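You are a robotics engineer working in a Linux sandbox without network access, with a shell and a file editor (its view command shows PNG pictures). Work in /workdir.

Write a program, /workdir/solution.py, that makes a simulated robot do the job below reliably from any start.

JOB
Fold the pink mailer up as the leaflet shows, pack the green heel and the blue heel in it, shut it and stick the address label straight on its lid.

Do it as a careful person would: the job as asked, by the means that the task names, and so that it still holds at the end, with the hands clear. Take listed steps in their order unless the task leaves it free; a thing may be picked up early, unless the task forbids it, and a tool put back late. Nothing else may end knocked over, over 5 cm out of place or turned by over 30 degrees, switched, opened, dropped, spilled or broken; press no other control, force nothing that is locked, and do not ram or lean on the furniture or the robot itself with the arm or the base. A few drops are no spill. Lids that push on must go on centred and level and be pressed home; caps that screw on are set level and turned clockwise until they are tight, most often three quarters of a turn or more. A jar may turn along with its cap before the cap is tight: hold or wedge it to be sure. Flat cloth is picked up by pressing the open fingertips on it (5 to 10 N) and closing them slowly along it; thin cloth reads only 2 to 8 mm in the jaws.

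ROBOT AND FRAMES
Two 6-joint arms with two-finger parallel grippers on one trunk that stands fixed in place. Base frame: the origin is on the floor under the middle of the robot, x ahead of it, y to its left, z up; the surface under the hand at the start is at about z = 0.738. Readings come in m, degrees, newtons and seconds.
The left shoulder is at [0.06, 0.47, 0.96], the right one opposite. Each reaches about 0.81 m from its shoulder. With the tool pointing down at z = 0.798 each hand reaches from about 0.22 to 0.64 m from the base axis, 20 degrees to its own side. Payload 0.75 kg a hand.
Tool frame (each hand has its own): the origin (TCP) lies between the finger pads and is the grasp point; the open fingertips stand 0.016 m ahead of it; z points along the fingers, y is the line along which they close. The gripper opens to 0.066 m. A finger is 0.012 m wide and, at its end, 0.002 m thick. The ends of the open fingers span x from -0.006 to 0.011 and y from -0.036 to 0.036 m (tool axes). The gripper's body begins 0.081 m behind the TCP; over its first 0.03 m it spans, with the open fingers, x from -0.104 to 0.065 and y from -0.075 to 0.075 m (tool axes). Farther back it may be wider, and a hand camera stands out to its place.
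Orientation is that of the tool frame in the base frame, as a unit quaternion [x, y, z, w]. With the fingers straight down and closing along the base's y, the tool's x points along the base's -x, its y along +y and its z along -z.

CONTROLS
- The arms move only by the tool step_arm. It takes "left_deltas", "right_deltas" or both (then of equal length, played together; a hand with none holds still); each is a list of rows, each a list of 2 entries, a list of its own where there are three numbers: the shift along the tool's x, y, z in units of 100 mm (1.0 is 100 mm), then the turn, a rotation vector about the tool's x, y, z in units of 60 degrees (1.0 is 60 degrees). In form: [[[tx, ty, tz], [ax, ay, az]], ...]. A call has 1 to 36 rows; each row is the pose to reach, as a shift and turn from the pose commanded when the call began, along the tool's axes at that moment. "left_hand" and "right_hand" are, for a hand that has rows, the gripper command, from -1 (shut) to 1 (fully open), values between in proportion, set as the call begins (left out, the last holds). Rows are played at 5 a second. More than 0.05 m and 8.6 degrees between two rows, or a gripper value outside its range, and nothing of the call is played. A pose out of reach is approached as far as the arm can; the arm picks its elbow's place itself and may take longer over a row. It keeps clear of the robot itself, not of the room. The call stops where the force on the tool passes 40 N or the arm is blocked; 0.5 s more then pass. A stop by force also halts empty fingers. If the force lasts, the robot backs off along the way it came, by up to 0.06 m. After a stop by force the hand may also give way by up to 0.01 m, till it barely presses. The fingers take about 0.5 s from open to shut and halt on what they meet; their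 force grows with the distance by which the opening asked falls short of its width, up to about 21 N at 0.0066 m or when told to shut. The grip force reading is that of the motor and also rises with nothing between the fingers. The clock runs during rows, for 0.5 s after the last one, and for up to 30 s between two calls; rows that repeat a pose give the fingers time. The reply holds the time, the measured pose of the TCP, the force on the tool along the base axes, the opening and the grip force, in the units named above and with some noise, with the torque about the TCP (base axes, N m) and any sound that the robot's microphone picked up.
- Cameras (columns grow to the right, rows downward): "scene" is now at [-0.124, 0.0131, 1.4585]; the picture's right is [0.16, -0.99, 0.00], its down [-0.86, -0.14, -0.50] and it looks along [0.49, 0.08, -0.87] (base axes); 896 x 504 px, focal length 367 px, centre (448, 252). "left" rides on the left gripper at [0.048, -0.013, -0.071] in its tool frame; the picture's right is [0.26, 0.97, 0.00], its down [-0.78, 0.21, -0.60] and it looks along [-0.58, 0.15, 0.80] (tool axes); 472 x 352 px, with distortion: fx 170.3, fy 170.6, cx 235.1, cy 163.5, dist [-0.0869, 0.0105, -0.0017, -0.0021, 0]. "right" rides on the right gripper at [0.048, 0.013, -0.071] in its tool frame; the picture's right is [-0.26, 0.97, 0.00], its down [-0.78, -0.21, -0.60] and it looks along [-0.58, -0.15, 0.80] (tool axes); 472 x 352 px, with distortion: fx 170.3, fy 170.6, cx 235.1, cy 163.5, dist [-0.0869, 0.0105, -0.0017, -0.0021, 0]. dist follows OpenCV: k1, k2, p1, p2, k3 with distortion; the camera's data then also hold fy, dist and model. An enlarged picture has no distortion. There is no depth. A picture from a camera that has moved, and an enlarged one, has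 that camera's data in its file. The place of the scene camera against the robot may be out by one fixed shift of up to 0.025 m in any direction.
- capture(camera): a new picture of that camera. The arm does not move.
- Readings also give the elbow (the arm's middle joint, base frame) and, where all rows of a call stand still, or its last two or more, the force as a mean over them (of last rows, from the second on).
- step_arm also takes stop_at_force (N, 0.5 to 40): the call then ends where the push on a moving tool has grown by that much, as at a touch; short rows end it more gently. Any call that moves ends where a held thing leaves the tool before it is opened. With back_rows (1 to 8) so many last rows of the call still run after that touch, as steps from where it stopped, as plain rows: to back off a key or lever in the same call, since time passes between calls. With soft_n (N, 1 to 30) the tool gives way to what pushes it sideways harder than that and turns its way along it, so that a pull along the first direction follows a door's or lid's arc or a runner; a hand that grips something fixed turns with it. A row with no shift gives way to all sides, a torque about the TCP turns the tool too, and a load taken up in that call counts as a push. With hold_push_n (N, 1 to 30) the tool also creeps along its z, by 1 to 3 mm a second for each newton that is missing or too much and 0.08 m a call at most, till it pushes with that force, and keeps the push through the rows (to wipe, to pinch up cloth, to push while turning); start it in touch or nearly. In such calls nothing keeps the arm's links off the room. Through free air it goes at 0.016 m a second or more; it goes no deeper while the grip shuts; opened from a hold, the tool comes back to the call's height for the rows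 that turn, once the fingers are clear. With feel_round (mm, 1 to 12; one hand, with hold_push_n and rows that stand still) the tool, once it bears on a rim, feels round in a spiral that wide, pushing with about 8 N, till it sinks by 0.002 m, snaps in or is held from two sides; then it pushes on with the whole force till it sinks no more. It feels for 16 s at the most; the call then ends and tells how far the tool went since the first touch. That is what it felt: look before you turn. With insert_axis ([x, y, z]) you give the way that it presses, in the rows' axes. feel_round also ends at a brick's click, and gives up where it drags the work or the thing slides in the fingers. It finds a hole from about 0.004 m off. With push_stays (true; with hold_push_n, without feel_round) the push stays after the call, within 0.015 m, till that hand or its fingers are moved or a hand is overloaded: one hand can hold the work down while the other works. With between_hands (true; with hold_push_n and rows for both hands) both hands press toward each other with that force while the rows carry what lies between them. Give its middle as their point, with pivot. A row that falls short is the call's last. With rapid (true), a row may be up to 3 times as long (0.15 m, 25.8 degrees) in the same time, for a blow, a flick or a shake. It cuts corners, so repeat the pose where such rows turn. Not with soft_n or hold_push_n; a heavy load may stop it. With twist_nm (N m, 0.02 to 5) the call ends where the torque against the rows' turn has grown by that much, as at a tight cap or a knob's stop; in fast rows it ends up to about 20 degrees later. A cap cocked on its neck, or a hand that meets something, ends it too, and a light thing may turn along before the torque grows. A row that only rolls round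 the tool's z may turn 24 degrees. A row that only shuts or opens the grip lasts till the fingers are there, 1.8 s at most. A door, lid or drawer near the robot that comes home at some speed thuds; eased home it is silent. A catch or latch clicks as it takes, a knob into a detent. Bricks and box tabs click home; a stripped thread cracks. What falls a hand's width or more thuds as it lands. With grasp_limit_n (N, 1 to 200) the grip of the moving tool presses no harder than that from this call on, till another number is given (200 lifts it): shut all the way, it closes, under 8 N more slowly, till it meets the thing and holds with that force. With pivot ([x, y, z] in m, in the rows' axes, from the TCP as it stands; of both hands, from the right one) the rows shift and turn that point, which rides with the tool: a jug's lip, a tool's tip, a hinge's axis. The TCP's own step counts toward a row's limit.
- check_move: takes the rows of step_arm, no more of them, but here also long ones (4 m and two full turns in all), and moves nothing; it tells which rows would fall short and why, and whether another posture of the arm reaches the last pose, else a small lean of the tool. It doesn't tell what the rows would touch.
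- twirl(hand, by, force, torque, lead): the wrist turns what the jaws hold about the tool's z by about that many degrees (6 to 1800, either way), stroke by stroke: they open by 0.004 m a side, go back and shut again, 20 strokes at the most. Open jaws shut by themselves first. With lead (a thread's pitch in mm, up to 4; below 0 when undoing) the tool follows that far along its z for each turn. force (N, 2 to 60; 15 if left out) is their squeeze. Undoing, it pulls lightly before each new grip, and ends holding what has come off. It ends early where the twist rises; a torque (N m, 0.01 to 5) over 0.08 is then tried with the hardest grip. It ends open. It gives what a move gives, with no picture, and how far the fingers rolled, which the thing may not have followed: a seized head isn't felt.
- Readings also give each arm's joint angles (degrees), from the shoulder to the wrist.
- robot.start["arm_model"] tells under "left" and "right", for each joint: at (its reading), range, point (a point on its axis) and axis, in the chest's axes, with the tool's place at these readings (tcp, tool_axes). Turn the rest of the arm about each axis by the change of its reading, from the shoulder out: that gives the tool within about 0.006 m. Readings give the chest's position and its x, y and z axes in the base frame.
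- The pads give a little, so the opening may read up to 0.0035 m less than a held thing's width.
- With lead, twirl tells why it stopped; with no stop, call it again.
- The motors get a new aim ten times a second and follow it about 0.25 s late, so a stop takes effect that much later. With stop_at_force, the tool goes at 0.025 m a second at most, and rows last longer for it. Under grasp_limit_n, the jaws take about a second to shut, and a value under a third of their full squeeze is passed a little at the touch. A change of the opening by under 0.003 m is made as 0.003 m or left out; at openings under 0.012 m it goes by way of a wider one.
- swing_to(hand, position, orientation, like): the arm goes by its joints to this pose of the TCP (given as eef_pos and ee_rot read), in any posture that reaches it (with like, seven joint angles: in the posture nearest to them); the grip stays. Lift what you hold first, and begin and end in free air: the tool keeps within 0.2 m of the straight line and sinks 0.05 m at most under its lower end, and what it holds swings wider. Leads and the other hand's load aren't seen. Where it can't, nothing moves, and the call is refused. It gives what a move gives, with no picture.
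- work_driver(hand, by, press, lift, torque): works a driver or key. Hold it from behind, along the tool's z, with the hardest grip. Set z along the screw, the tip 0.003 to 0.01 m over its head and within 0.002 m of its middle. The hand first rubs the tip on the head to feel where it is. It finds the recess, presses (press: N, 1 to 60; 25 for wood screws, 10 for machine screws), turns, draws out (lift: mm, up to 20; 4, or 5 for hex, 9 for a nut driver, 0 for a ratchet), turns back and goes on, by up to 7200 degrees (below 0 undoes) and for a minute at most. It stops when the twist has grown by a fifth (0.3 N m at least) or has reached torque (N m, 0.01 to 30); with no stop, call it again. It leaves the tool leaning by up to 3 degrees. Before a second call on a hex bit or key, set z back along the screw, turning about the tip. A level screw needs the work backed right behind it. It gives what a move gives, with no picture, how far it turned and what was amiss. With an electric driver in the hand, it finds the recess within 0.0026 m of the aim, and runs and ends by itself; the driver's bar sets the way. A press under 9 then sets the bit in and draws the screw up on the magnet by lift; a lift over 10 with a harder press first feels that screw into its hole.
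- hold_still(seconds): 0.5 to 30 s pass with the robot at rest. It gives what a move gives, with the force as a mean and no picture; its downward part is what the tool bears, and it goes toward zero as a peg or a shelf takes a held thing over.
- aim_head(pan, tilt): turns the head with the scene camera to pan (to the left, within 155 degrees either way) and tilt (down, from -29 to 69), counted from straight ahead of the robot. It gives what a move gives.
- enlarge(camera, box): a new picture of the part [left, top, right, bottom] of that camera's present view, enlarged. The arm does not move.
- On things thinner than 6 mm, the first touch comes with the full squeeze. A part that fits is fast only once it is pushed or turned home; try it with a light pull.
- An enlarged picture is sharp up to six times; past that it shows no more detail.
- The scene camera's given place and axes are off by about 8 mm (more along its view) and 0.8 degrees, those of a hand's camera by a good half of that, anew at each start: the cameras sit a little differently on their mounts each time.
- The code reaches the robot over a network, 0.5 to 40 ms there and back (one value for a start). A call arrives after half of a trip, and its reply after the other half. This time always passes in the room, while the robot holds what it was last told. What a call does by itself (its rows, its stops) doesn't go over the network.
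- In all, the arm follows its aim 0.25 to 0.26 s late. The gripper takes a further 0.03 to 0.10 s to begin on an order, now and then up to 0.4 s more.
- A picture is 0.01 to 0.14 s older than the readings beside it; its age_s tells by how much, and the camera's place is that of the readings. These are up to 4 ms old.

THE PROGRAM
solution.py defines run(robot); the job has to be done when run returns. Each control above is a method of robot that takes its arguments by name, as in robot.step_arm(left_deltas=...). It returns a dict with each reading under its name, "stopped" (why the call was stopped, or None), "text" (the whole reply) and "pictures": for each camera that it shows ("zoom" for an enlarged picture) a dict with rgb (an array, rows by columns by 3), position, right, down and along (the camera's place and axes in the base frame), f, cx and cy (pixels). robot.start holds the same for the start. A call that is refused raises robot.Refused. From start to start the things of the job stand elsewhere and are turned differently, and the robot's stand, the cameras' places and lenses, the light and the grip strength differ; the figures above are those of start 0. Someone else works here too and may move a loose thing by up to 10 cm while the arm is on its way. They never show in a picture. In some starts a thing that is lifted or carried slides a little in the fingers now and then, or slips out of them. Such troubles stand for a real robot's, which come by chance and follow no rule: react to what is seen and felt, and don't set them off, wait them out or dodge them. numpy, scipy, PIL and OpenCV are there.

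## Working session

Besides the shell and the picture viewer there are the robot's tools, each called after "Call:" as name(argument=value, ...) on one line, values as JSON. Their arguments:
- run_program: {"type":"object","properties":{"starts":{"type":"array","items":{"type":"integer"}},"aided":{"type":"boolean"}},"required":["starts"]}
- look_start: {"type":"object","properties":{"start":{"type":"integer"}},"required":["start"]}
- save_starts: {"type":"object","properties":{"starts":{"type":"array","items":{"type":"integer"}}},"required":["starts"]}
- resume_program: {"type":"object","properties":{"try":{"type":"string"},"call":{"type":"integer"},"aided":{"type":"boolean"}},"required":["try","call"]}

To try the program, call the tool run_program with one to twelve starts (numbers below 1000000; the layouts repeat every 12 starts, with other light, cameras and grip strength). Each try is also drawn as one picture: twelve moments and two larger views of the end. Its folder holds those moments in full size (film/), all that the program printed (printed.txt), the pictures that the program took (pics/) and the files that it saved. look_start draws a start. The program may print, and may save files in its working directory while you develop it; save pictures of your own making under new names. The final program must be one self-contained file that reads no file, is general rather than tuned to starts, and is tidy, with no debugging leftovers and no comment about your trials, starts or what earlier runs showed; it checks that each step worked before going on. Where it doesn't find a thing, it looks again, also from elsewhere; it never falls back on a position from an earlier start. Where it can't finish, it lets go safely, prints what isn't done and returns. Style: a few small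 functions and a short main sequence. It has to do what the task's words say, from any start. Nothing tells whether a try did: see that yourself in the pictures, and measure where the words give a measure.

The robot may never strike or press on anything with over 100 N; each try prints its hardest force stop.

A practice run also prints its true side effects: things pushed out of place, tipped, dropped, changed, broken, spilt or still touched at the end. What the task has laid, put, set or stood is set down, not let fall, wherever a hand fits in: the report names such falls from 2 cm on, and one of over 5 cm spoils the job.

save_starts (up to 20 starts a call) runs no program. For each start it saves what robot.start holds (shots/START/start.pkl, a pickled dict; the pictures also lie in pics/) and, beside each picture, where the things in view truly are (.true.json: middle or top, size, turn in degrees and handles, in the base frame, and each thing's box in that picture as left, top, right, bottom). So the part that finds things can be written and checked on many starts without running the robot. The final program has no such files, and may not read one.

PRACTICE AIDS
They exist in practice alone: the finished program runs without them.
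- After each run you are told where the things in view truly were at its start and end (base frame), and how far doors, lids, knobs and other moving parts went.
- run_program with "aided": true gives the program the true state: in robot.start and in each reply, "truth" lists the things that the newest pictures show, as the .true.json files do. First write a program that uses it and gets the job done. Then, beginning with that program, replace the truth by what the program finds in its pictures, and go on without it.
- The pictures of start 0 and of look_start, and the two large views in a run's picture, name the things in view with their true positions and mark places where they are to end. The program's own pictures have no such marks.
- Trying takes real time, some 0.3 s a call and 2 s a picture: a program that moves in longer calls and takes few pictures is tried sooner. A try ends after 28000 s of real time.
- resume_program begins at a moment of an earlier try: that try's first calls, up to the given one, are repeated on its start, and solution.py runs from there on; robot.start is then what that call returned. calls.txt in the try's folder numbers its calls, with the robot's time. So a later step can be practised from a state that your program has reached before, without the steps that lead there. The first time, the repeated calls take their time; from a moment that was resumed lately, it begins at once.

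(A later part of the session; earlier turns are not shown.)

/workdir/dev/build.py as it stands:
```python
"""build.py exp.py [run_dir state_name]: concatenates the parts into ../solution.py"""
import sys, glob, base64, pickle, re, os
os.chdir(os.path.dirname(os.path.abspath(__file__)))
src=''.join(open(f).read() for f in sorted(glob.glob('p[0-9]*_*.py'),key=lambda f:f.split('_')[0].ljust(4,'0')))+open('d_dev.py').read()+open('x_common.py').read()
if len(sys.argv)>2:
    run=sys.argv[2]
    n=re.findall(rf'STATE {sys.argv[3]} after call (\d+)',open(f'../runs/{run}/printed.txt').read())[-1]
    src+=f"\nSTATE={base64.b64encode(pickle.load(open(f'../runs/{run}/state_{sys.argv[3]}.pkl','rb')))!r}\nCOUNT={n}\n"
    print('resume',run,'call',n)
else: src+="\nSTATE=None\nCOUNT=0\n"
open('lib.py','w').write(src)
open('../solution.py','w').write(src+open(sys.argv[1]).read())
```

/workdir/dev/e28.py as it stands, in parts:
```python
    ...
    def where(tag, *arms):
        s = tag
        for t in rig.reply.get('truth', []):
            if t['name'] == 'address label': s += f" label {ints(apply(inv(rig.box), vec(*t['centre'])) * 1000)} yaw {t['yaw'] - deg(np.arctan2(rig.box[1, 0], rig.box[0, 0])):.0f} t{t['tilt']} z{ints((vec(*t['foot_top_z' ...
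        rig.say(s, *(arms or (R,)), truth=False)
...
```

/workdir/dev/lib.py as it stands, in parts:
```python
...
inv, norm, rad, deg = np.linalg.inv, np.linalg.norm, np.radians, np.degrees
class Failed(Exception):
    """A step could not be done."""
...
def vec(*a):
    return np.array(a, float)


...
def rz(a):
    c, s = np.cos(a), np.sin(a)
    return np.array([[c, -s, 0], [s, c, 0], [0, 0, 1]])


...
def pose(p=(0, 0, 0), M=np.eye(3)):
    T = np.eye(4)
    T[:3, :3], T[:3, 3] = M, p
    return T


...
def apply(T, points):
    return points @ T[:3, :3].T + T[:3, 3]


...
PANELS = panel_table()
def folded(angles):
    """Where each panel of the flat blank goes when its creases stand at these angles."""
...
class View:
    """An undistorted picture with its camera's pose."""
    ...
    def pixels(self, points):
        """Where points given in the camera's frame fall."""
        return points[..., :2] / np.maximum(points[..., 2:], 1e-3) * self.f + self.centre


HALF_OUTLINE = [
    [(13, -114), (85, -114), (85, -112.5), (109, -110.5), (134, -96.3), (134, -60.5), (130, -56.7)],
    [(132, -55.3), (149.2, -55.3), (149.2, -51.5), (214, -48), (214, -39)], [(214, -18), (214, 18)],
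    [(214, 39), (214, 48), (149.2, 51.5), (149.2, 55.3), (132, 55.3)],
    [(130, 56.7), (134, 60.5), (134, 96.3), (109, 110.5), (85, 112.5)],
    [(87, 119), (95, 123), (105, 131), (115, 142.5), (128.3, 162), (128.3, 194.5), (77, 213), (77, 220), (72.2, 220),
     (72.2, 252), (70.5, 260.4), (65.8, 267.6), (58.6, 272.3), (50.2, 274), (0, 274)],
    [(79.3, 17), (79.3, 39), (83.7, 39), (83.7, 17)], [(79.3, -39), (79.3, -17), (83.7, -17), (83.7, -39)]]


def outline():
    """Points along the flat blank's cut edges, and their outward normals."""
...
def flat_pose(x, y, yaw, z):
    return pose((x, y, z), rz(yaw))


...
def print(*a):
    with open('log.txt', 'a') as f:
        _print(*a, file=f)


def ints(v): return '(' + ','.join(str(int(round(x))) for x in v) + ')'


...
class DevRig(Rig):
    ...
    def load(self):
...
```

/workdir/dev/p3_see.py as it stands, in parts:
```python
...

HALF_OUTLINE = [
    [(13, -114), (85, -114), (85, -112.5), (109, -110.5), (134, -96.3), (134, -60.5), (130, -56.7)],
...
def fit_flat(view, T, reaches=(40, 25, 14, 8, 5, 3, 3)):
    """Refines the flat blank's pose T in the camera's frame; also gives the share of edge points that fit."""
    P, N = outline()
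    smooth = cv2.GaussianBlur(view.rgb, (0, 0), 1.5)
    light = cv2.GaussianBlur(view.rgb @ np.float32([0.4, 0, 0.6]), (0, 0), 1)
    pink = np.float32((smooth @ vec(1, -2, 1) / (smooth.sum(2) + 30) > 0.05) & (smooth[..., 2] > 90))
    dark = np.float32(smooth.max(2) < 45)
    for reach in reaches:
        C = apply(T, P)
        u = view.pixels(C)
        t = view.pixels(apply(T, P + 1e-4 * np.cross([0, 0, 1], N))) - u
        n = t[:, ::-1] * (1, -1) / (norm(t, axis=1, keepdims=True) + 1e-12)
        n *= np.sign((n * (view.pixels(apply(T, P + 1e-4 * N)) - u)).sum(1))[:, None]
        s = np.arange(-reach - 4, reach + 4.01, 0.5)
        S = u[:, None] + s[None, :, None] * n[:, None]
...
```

```bash
cd /workdir/dev && mkdir -p old && cp p*.py d_dev.py x_common.py old/ && mv e[0-9]*.py t[0-9].py kfit*.py calfit*.py old/ && python3 - <<'E'
s=open('p3_see.py').read()
s=s.replace('''        return points[..., :2] / np.maximum(points[..., 2:], 1e-3) * self.f + self.centre
''','''        return points[..., :2] / np.maximum(points[..., 2:], 1e-3) * self.f + self.centre

    def project(self, points):
        return self.pixels(apply(inv(self.camera), points))

    def on_level(self, pixels, z):
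        """Where the rays through these pixels meet the level z."""
        rays = np.c_[(pixels - self.centre) / self.f, np.ones(len(pixels))] @ self.camera[:3, :3].T
        return self.camera[:3, 3] + rays * (z - self.camera[2, 3]) / np.minimum(rays[:, 2:], -1e-3)

    def pinkness(self):
        smooth = cv2.GaussianBlur(self.rgb, (0, 0), 0.8)
        return smooth @ np.float32([1, -2, 1]) / (smooth.sum(2) + 30)
''')
s+='''

def yaw_of(T):
    return np.arctan2(T[1, 0], T[0, 0])


SLABS = {name: np.vstack([panel[3] - 1.5 * Z, panel[3] + 1.5 * Z]) for name, panel in PANELS.items()}
PLATE = np.array([(0.178, -0.6, 0.835), (0.178, 0.6, 0.835), (0, 0.6, 0.835), (0, -0.6, 0.835)])


def fill(image, pixels, value):
    cv2.fillConvexPoly(image, cv2.convexHull(np.int32(np.clip(pixels, -2000, 3000) * 16)), value, shift=4)


def sketch(view, box, angles):
    """The picture the mailer would make, with each panel in a number of its own."""
    places, image = folded(angles), np.zeros(view.rgb.shape[:2], np.uint8)
    slabs = [apply(box, apply(places[name], slab) / 1000) for name, slab in SLABS.items()]
    middles = np.array([slab.mean(0) for slab in slabs])
    back = inv(view.camera)
    for k in np.argsort(2 * middles[:, 2] - norm(middles - view.camera[:3, 3], axis=1)):
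        fill(image, view.pixels(apply(back, slabs[k])), int(k) + 1)
    return image


class Likeness:
    """Scores a sketch by how much pink it covers and by how evenly each of its panels is lit."""

    def __init__(self, view):
        pink, red, shown = view.pinkness(), view.rgb[..., 0], np.ones(view.rgb.shape[:2], np.uint8)
        if view.camera[0, 3] < 0:
            fill(shown, view.project(PLATE), 0)
        lit = (shown > 0) & (red > 0.3 * np.percentile(red, 90))
        sample = pink[lit][::7]
        table, card = np.percentile(sample, (30, 97))
        for _ in range(5):
            table, card = np.median(sample[sample <= (table + card) / 2]), np.median(sample[sample >= (table + card) / 2])
        margin = min((card - table) / 2, 0.05)
        vote = np.clip((pink - table - margin) / (0.6 * margin + 1e-6), np.where(lit, -1, -0.2), 1) * shown
        card = np.maximum(vote, 0)
        shade = np.log(view.rgb.sum(2) + 60)
        shade -= np.average(shade, weights=card + 1e-9)
        self.view, self.area = view, card.sum() + 1
        self.sums = [np.r_[0, np.cumsum(layer, dtype=float)] for layer in (vote, card, card * shade)]
        self.card = card

    def __call__(self, box, angles):
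        labels = sketch(self.view, box, angles).ravel()
        cuts = np.r_[0, np.flatnonzero(labels[1:] != labels[:-1]) + 1, len(labels)]
        vote, card, shade = (np.bincount(labels[cuts[:-1]], np.diff(total[cuts])) for total in self.sums)
        self.cover = vote[1:].sum() / (np.count_nonzero(labels) + 1)
        return vote[1:].sum() + 2 * (shade ** 2 / (card + 20)).sum()


def climb(score, x, step, finest):
    """Pattern search for a higher score, from steps of the given sizes down to the share finest of them."""
    x, best, share = np.array(x, float), score(x), 1
    while share >= finest:
        before = x
        for move in (*np.diag(step) * share, None):
            move = x - before if move is None else move
            for sign in (1, -1) if move.any() else ():
                found = best
                while (value := score(x + sign * move)) > best:
                    x, best = x + sign * move, value
                if best > found:
                    break
        if abs((x - before) / step).max() < 1.5 * share:
            share /= 2
    return x, best


def shifted(box, x):
    return box @ pose((x[0] / 1000, x[1] / 1000, 0), rz(rad(x[2])))


def align(likeness, box, angles, finest=0.1):
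    x, score = climb(lambda x: likeness(shifted(box, x), angles), np.zeros(3), vec(16, 16, 6), finest)
    return score, shifted(box, x)


def search(likeness, z, angles):
    """Finds the mailer anywhere on the table."""
    view = likeness.view
    points = view.on_level(np.argwhere(cv2.erode(likeness.card, np.ones((5, 5))) > 0.8)[::5, ::-1], z)
    points = points[(points[:, 0] < 0.58) & (points[:, 1] > -0.3)]
    if len(points) < 20:
        raise Failed('the mailer is not in sight')
    guesses = [flat_pose(*np.median(points, 0)[:2], rad(yaw), z) @ pose((0, -y, 0)) for yaw in range(0, 360, 15) for y in (0, 0.05, 0.1)]
    guesses.sort(key=lambda box: -likeness(box, angles))
    return max((align(likeness, box, angles) for box in guesses[:8]), key=lambda found: found[0])[1]


def patches(view, mask, low, high, size):
    """Poses of the things in the mask that stand between two levels and have this size (mm), the likeliest first."""
    found = []
    for contour in cv2.findContours(np.uint8(mask), cv2.RETR_EXTERNAL, cv2.CHAIN_APPROX_SIMPLE)[0]:
        if cv2.contourArea(hull := cv2.convexHull(contour)) > 100:
            area, shared = cv2.intersectConvexConvex(*(
                cv2.convexHull(np.float32(view.on_level(hull[:, 0], z)[:, :2] * 1000)) for z in (low, high)))
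            if area > 0.6 * size[0] * size[1]:
                (x, y), (a, b), yaw = cv2.minAreaRect(shared)
                misfit = abs(max(a, b) - size[0]) + abs(min(a, b) - size[1])
                if misfit < 12 and 150 < x < 680 and -360 < y < 640:
                    found.append((misfit, flat_pose(x / 1000, y / 1000, rad(yaw + 90 * (b > a)), low)))
    return [T for _, T in sorted(found, key=lambda item: item[0])]


HUES = {'green': (80, 175), 'blue': (200, 260)}


def heels_in(view, colour, table):
    hue, strength, light = cv2.split(cv2.cvtColor(cv2.GaussianBlur(view.rgb, (0, 0), 0.8), cv2.COLOR_RGB2HSV))
    mask = (hue > HUES[colour][0]) & (hue < HUES[colour][1]) & (strength > 0.28) & (strength * light > 14)
    return patches(view, mask, table, table + 0.019, (55, 47))
'''
open('p3_see.py','w').write(s)
E
echo "" > e0.py; python3 build.py e0.py; cat > t1.py <<'E'
from lib import *
from builtins import print
import json,os,time
for s in sorted(map(int,os.listdir('../shots'))):
    d=json.load(open(f'../shots/{s}/pics/000_scene.true.json')); t={x['name']:x for x in (d if isinstance(d,list) else d['things'])}
    v=View(pickle.load(open(f'../shots/{s}/start.pkl','rb'))['pictures']['scene'])
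    t0=time.time(); lk=Likeness(v); b=search(lk,.738,{}); lk(b,{}); m=t['pink mailer']
    out=f"{s} {ints((b[:2,3]-m['centre'][:2])*1000)} {deg(yaw_of(b))-m['yaw']:.0f} cover {lk.cover:.2f} {time.time()-t0:.1f}s"
    for c in HUES:
        h=heels_in(v,c,.738); m=t[c+' heel']
        out+=f' | {c} '+' '.join(f"{ints((T[:2,3]-m['centre'][:2])*1000)} {(deg(yaw_of(T))-m['yaw']+90)%180-90:.0f}" for T in h)
    print(out)
E
python3 t1.py
```

```text
0 (5,2) 0 cover 0.86 0.5s | green  | blue 
1 (-539,267) -20 cover 0.97 0.6s | green (-26,18) -2 | blue 
2 (-292,175) 90 cover 0.69 0.7s | green  | blue 
3 (0,-9) -0 cover 0.96 0.5s | green  | blue 
4 (-1,8) 0 cover 0.81 0.4s | green (-3,7) 5 | blue 
5 (-1,12) -0 cover 0.89 0.5s | green  | blue 
6 (21,3) -0 cover 0.94 0.5s | green  | blue (22,9) -2
7 (-16,-2) 1 cover 0.55 0.4s | green  | blue 
8 (-6,22) 0 cover 0.84 0.4s | green  | blue (-8,21) 3
9 (-4,-2) -1 cover 0.70 0.5s | green (1,1) -1 | blue 
10 (-12,18) -0 cover 0.85 0.5s | green (-11,20) -1 | blue 
11 (35,107) 288 cover 0.90 0.5s | green (-11,-7) -1 | blue 
12 (-42,14) -1 cover 0.63 0.5s | green  | blue 
13 (-1,-2) 0 cover 0.79 0.5s | green  | blue 
14 (8,5) -0 cover 0.60 0.4s | green  | blue (7,7) -0
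15 (15,29) -0 cover 0.96 0.5s | green  | blue 
17 (10,5) 0 cover 0.95 0.5s | green (8,4) -5 | blue 
18 (8,-23) 0 cover 0.88 0.4s | green (9,-28) -0 | blue 
19 (-342,444) 256 cover 0.90 0.7s | green  | blue 
20 (57,59) 256 cover 0.90 0.4s | green  | blue 
21 (10,-4) -1 cover 0.75 0.5s | green  | blue 
22 (-20,2) 0 cover 0.80 0.4s | green (-20,4) 0 | blue 
23 (5,-9) -1 cover 0.87 0.5s | green  | blue 
24 (5,-20) 0 cover 0.88 0.4s | green  | blue 
25 (28,6) -3 cover 0.78 0.5s | green  | blue 
26 (-5,8) -0 cover 0.56 0.5s | green  | blue 
27 (10,26) 1 cover 0.99 0.6s | green  | blue (12,33) -1
28 (5,7) 0 cover 0.91 0.5s | green  | blue 
29 (95,18) 225 cover 0.97 0.5s | green  | blue 
30 (-462,336) 65 cover 0.83 1.0s | green  | blue 
31 (-9,26) 0 cover 0.57 0.4s | green  | blue 
32 (-518,227) 52 cover 0.82 0.6s | green  | blue 
```

```bash
cd /workdir/dev && python3 - <<'E'
s=open('p3_see.py').read()
a=s.index("    guesses = [flat_pose(*np.median"); b=s.index("def patches")
s=s[:a]+'''    guesses = [flat_pose(*np.median(points, 0)[:2], rad(yaw), z) @ pose((0, -0.06, 0)) for yaw in range(0, 360, 20)]
    _, box = max((align(likeness, box, angles, 1) for box in guesses), key=lambda found: found[0])
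    return align(likeness, box, angles)[1]


'''+s[b:]
open('p3_see.py','w').write(s)
s=open('t1.py').read()
s=s.replace("    t0=time.time()","""    u=v.project(np.array([(x,y,.738) for x in (.18,.6) for y in (-.25,.6)])); lo=u.min(0); k=896/(u.max(0)-lo)[0]
    v.rgb=cv2.warpAffine(v.rgb,np.array([[k,0,-k*lo[0]],[0,k,-k*lo[1]]]),(896,int(k*(u.max(0)-lo)[1])),flags=cv2.INTER_LINEAR); v.f*=k; v.centre=(v.centre-lo)*k
    t0=time.time()""")
open('t1.py','w').write(s)
E
python3 build.py e0.py; python3 t1.py
```

```text
0 (4,2) -1 cover 0.81 0.6s | green  | blue 
1 (-25,18) -1 cover 0.69 0.5s | green (-25,17) -0 | blue 
2 (-26,-10) 0 cover 0.69 0.5s | green (-29,-11) -9 | blue (-27,-11) -2
3 (0,-9) -0 cover 0.92 0.5s | green  | blue (1,-9) -2
4 (0,8) 0 cover 0.89 0.4s | green (-3,7) 5 | blue 
5 (0,12) -0 cover 0.93 0.5s | green  | blue 
6 (22,5) -0 cover 0.94 0.5s | green (20,7) -0 | blue (22,8) -2
7 (-19,-1) 1 cover 0.70 0.5s | green  | blue 
8 (-7,21) 0 cover 0.84 0.6s | green  | blue (-7,21) 0
9 (-1,-1) -1 cover 0.73 0.5s | green (1,1) -1 | blue (-1,-2) -10
10 (-12,17) -0 cover 0.84 0.6s | green (-11,20) -0 | blue 
11 (-14,-5) 0 cover 0.73 0.4s | green (-11,-6) 2 | blue 
12 (-39,15) -0 cover 0.76 0.5s | green  | blue 
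13 (-2,-3) 0 cover 0.77 0.5s | green  | blue 
14 (9,8) -0 cover 0.67 0.5s | green (6,6) -7 | blue (7,7) -1
15 (14,27) 0 cover 0.99 0.5s | green (17,32) 7 | blue 
17 (10,4) 0 cover 0.96 0.6s | green (7,5) -5 | blue 
18 (8,-23) 0 cover 0.90 0.5s | green (9,-28) 3 | blue 
19 (-5,2) 2 cover 0.65 0.6s | green  | blue 
20 (-3,4) -0 cover 0.46 0.5s | green  | blue 
21 (10,-5) -1 cover 0.82 0.5s | green (15,-4) -4 | blue 
22 (-18,2) 0 cover 0.85 0.5s | green (-20,4) -1 | blue 
23 (4,-11) -0 cover 0.80 0.5s | green  | blue 
24 (7,-20) -1 cover 0.87 0.5s | green  | blue 
25 (15,3) 0 cover 0.70 0.5s | green (12,1) 2 | blue 
26 (-5,8) -0 cover 0.52 0.5s | green  | blue 
27 (9,28) 1 cover 0.96 0.5s | green  | blue (12,33) 0
28 (3,7) -0 cover 0.94 0.5s | green (3,3) 89 | blue 
29 (-136,88) -101 cover 0.29 0.5s | green  | blue 
30 (-15,19) -0 cover 0.81 0.5s | green  | blue 
31 (-8,27) -1 cover 0.59 0.5s | green  | blue 
32 (-17,4) 1 cover 0.84 0.6s | green  | blue 
```

```bash
cd /workdir/dev && cat > t2.py <<'E'
from lib import *
from builtins import print
rows=[]
for s in (29,20,26,0):
    v=View(pickle.load(open(f'../shots/{s}/start.pkl','rb'))['pictures']['scene'])
    u=v.project(np.array([(x,y,.738) for x in (.18,.6) for y in (-.25,.6)])); lo=u.min(0); k=896/(u.max(0)-lo)[0]
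    v.rgb=cv2.warpAffine(v.rgb,np.array([[k,0,-k*lo[0]],[0,k,-k*lo[1]]]),(896,400),flags=cv2.INTER_LINEAR); v.f*=k; v.centre=(v.centre-lo)*k
    p=v.pinkness(); print(s,np.round(np.percentile(p,(5,20,40,60,70,80,90,97))*100))
    lk=Likeness(v)
    rows.append(np.hstack([v.rgb[...,::-1],np.dstack([np.clip(100+p*600,0,255)]*3),np.dstack([lk.card*255]*3)]))
cv2.imwrite('../pics/m.png',cv2.resize(np.vstack(rows),None,fx=.55,fy=.55))
E
python3 t2.py
```

```text
29 [-3. -1.  0.  1.  1.  2.  3.  6.]
20 [-8. -2. -0.  1.  1.  2.  4.  7.]
26 [ 0.  2.  2.  3.  3.  6.  9. 12.]
0 [ 0.  3.  4.  5.  5.  9. 11. 13.][ WARN:0@0.585] global loadsave.cpp:1063 imwrite_ Unsupported depth image for selected encoder is fallbacked to CV_8U.
```

View /workdir/pics/m.png

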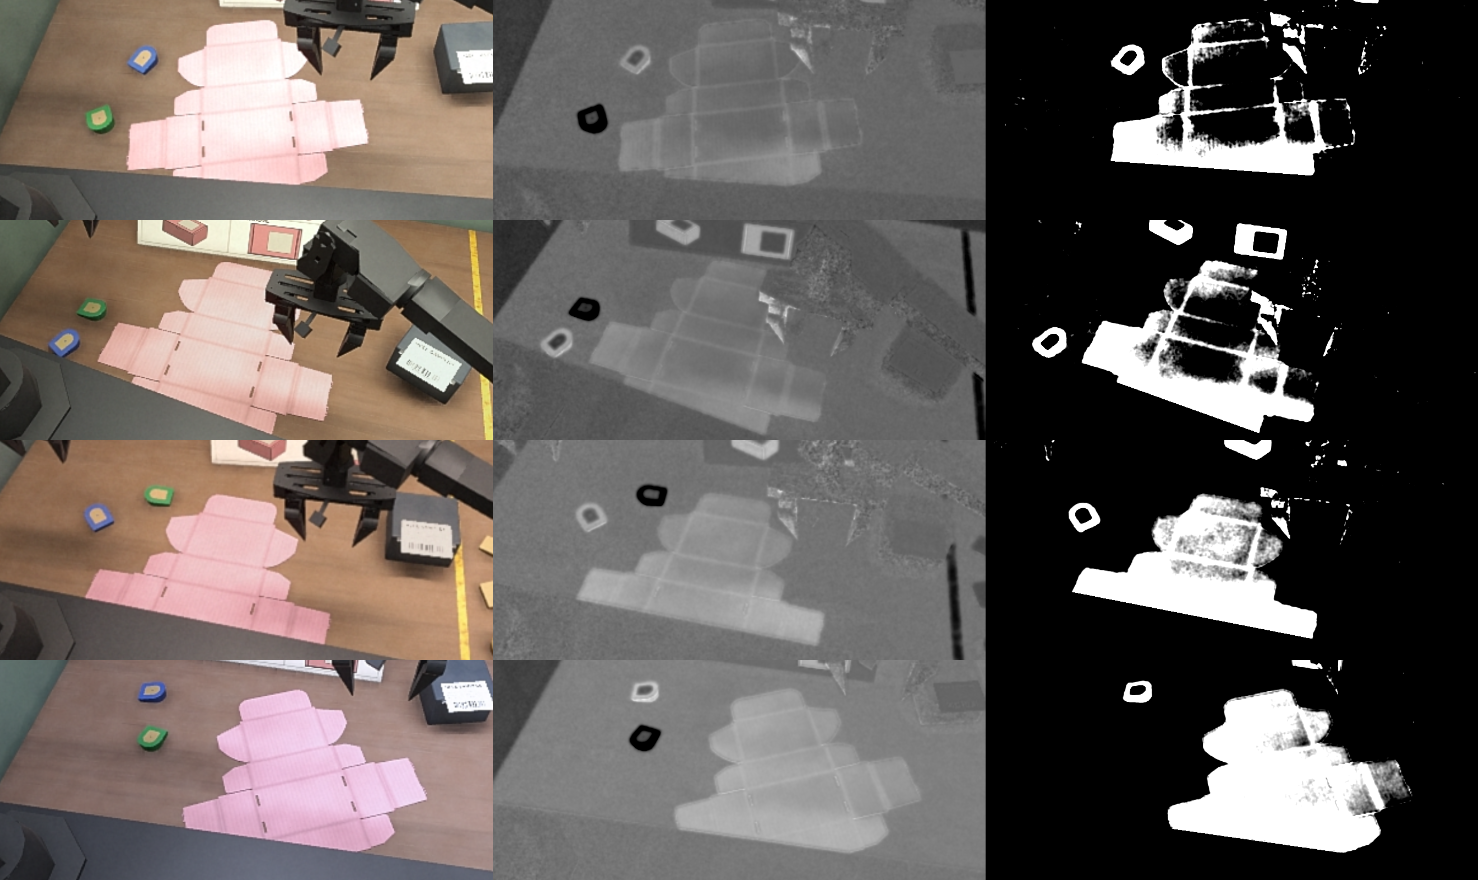

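```bash
cd /workdir/dev && python3 - <<'E'
s=open('p3_see.py').read()
a=s.index("    def pinkness"); b=s.index("HALF_OUTLINE")
s=s[:a]+'''    def votes(self):
        """For each pixel, 1 if it is pinker or far brighter than the table, -1 if not, near 0 if it tells nothing."""
        red, green, blue = cv2.split(cv2.GaussianBlur(self.rgb, (0, 0), 0.8))
        shown = np.zeros(red.shape, np.uint8)
        fill(shown, self.project(SHOWN), 1)
        lit = (red > 0.3 * np.percentile(red, 97)) & (red > 0.8 * blue)
        pink, bright = (red + blue - 2 * green) / (red + green + blue + 30), np.log(green + blue + 30)
        pink, bright = (layer - np.percentile(layer[lit & (shown > 0)], 35) for layer in (pink, bright))
        return np.where(lit, np.clip(50 * pink + 10 * np.maximum(bright - 0.2, 0) - 2.2, -1, 1), -0.2) * shown


def fill(image, pixels, value):
    cv2.fillConvexPoly(image, cv2.convexHull(np.int32(np.clip(pixels, -9000, 9000) * 16)), value, shift=4)


# The table as the scene camera sees it, between the robot's plate and the leaflets.
SHOWN = np.array([(0.18, -0.3, 0.835), (0.18, 0.52, 0.835), (0.55, 0.58, 0.738), (0.55, -0.3, 0.738)])
'''+s[b:]
a=s.index("PLATE = "); b=s.index("def sketch")
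s=s[:a]+"\n\n"+s[b:]
a=s.index("        pink, red, shown ="); b=s.index("        card = np.maximum(vote")
s=s[:a]+"        vote = view.votes()\n"+s[b:]
s=s.replace("""    pink = np.float32((smooth @ vec(1, -2, 1) / (smooth.sum(2) + 30) > 0.05) & (smooth[..., 2] > 90))
""","""    pink = np.float32(light > 0.55 * np.percentile(light, 95))
""")
open('p3_see.py','w').write(s)
E
python3 build.py e0.py; python3 t1.py | cut -d'|' -f1 | paste - - - -; python3 - <<'E'
import pickle
d=pickle.load(open('/workdir/runs/004_start16/cal.pkl','rb')); print(type(d), len(d)); x=d[0] if isinstance(d,list) else d
print({k:type(v) for k,v in x.items()} if isinstance(x,dict) else [type(v) for v in x])
E
```

```text
0 (4,0) 0 cover 0.85 0.5s 	1 (-26,19) -0 cover 0.70 0.6s 	2 (-24,-11) -0 cover 0.67 0.6s 	3 (-2,-10) -0 cover 0.91 0.5s 
4 (0,7) 1 cover 0.84 0.4s 	5 (-2,10) 0 cover 0.87 0.4s 	6 (22,1) -0 cover 0.88 0.5s 	7 (-19,-4) 2 cover 0.69 0.6s 
8 (-6,21) 0 cover 0.82 0.6s 	9 (-1,-2) -1 cover 0.72 0.5s 	10 (-14,17) -1 cover 0.83 0.6s 	11 (-15,-4) -0 cover 0.67 0.5s 
12 (-39,13) -1 cover 0.77 0.5s 	13 (-3,-2) 0 cover 0.77 0.5s 	14 (8,6) 0 cover 0.71 0.5s 	15 (12,27) -0 cover 0.92 0.5s 
17 (11,5) 0 cover 0.91 0.5s 	18 (8,-20) 0 cover 0.87 0.5s 	19 (-4,2) 2 cover 0.65 0.6s 	20 (-3,5) -1 cover 0.77 0.5s 
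21 (11,-4) -1 cover 0.82 0.5s 	22 (-19,2) 0 cover 0.84 0.5s 	23 (3,-11) -1 cover 0.78 0.5s 	24 (6,-21) -1 cover 0.87 0.5s 
25 (15,4) 0 cover 0.70 0.5s 	26 (-8,5) 0 cover 0.56 0.6s 	27 (10,28) -0 cover 0.91 0.5s 	28 (3,8) -0 cover 0.89 0.5s 
29 (-19,-12) 0 cover 0.81 0.5s 	30 (-12,16) 1 cover 0.79 0.5s 	31 (-7,27) -1 cover 0.58 0.6s 	32 (-17,7) 1 cover 0.83 0.5s 
<class 'tuple'> 3
[<class 'dict'>, <class 'list'>, <class 'list'>]
```

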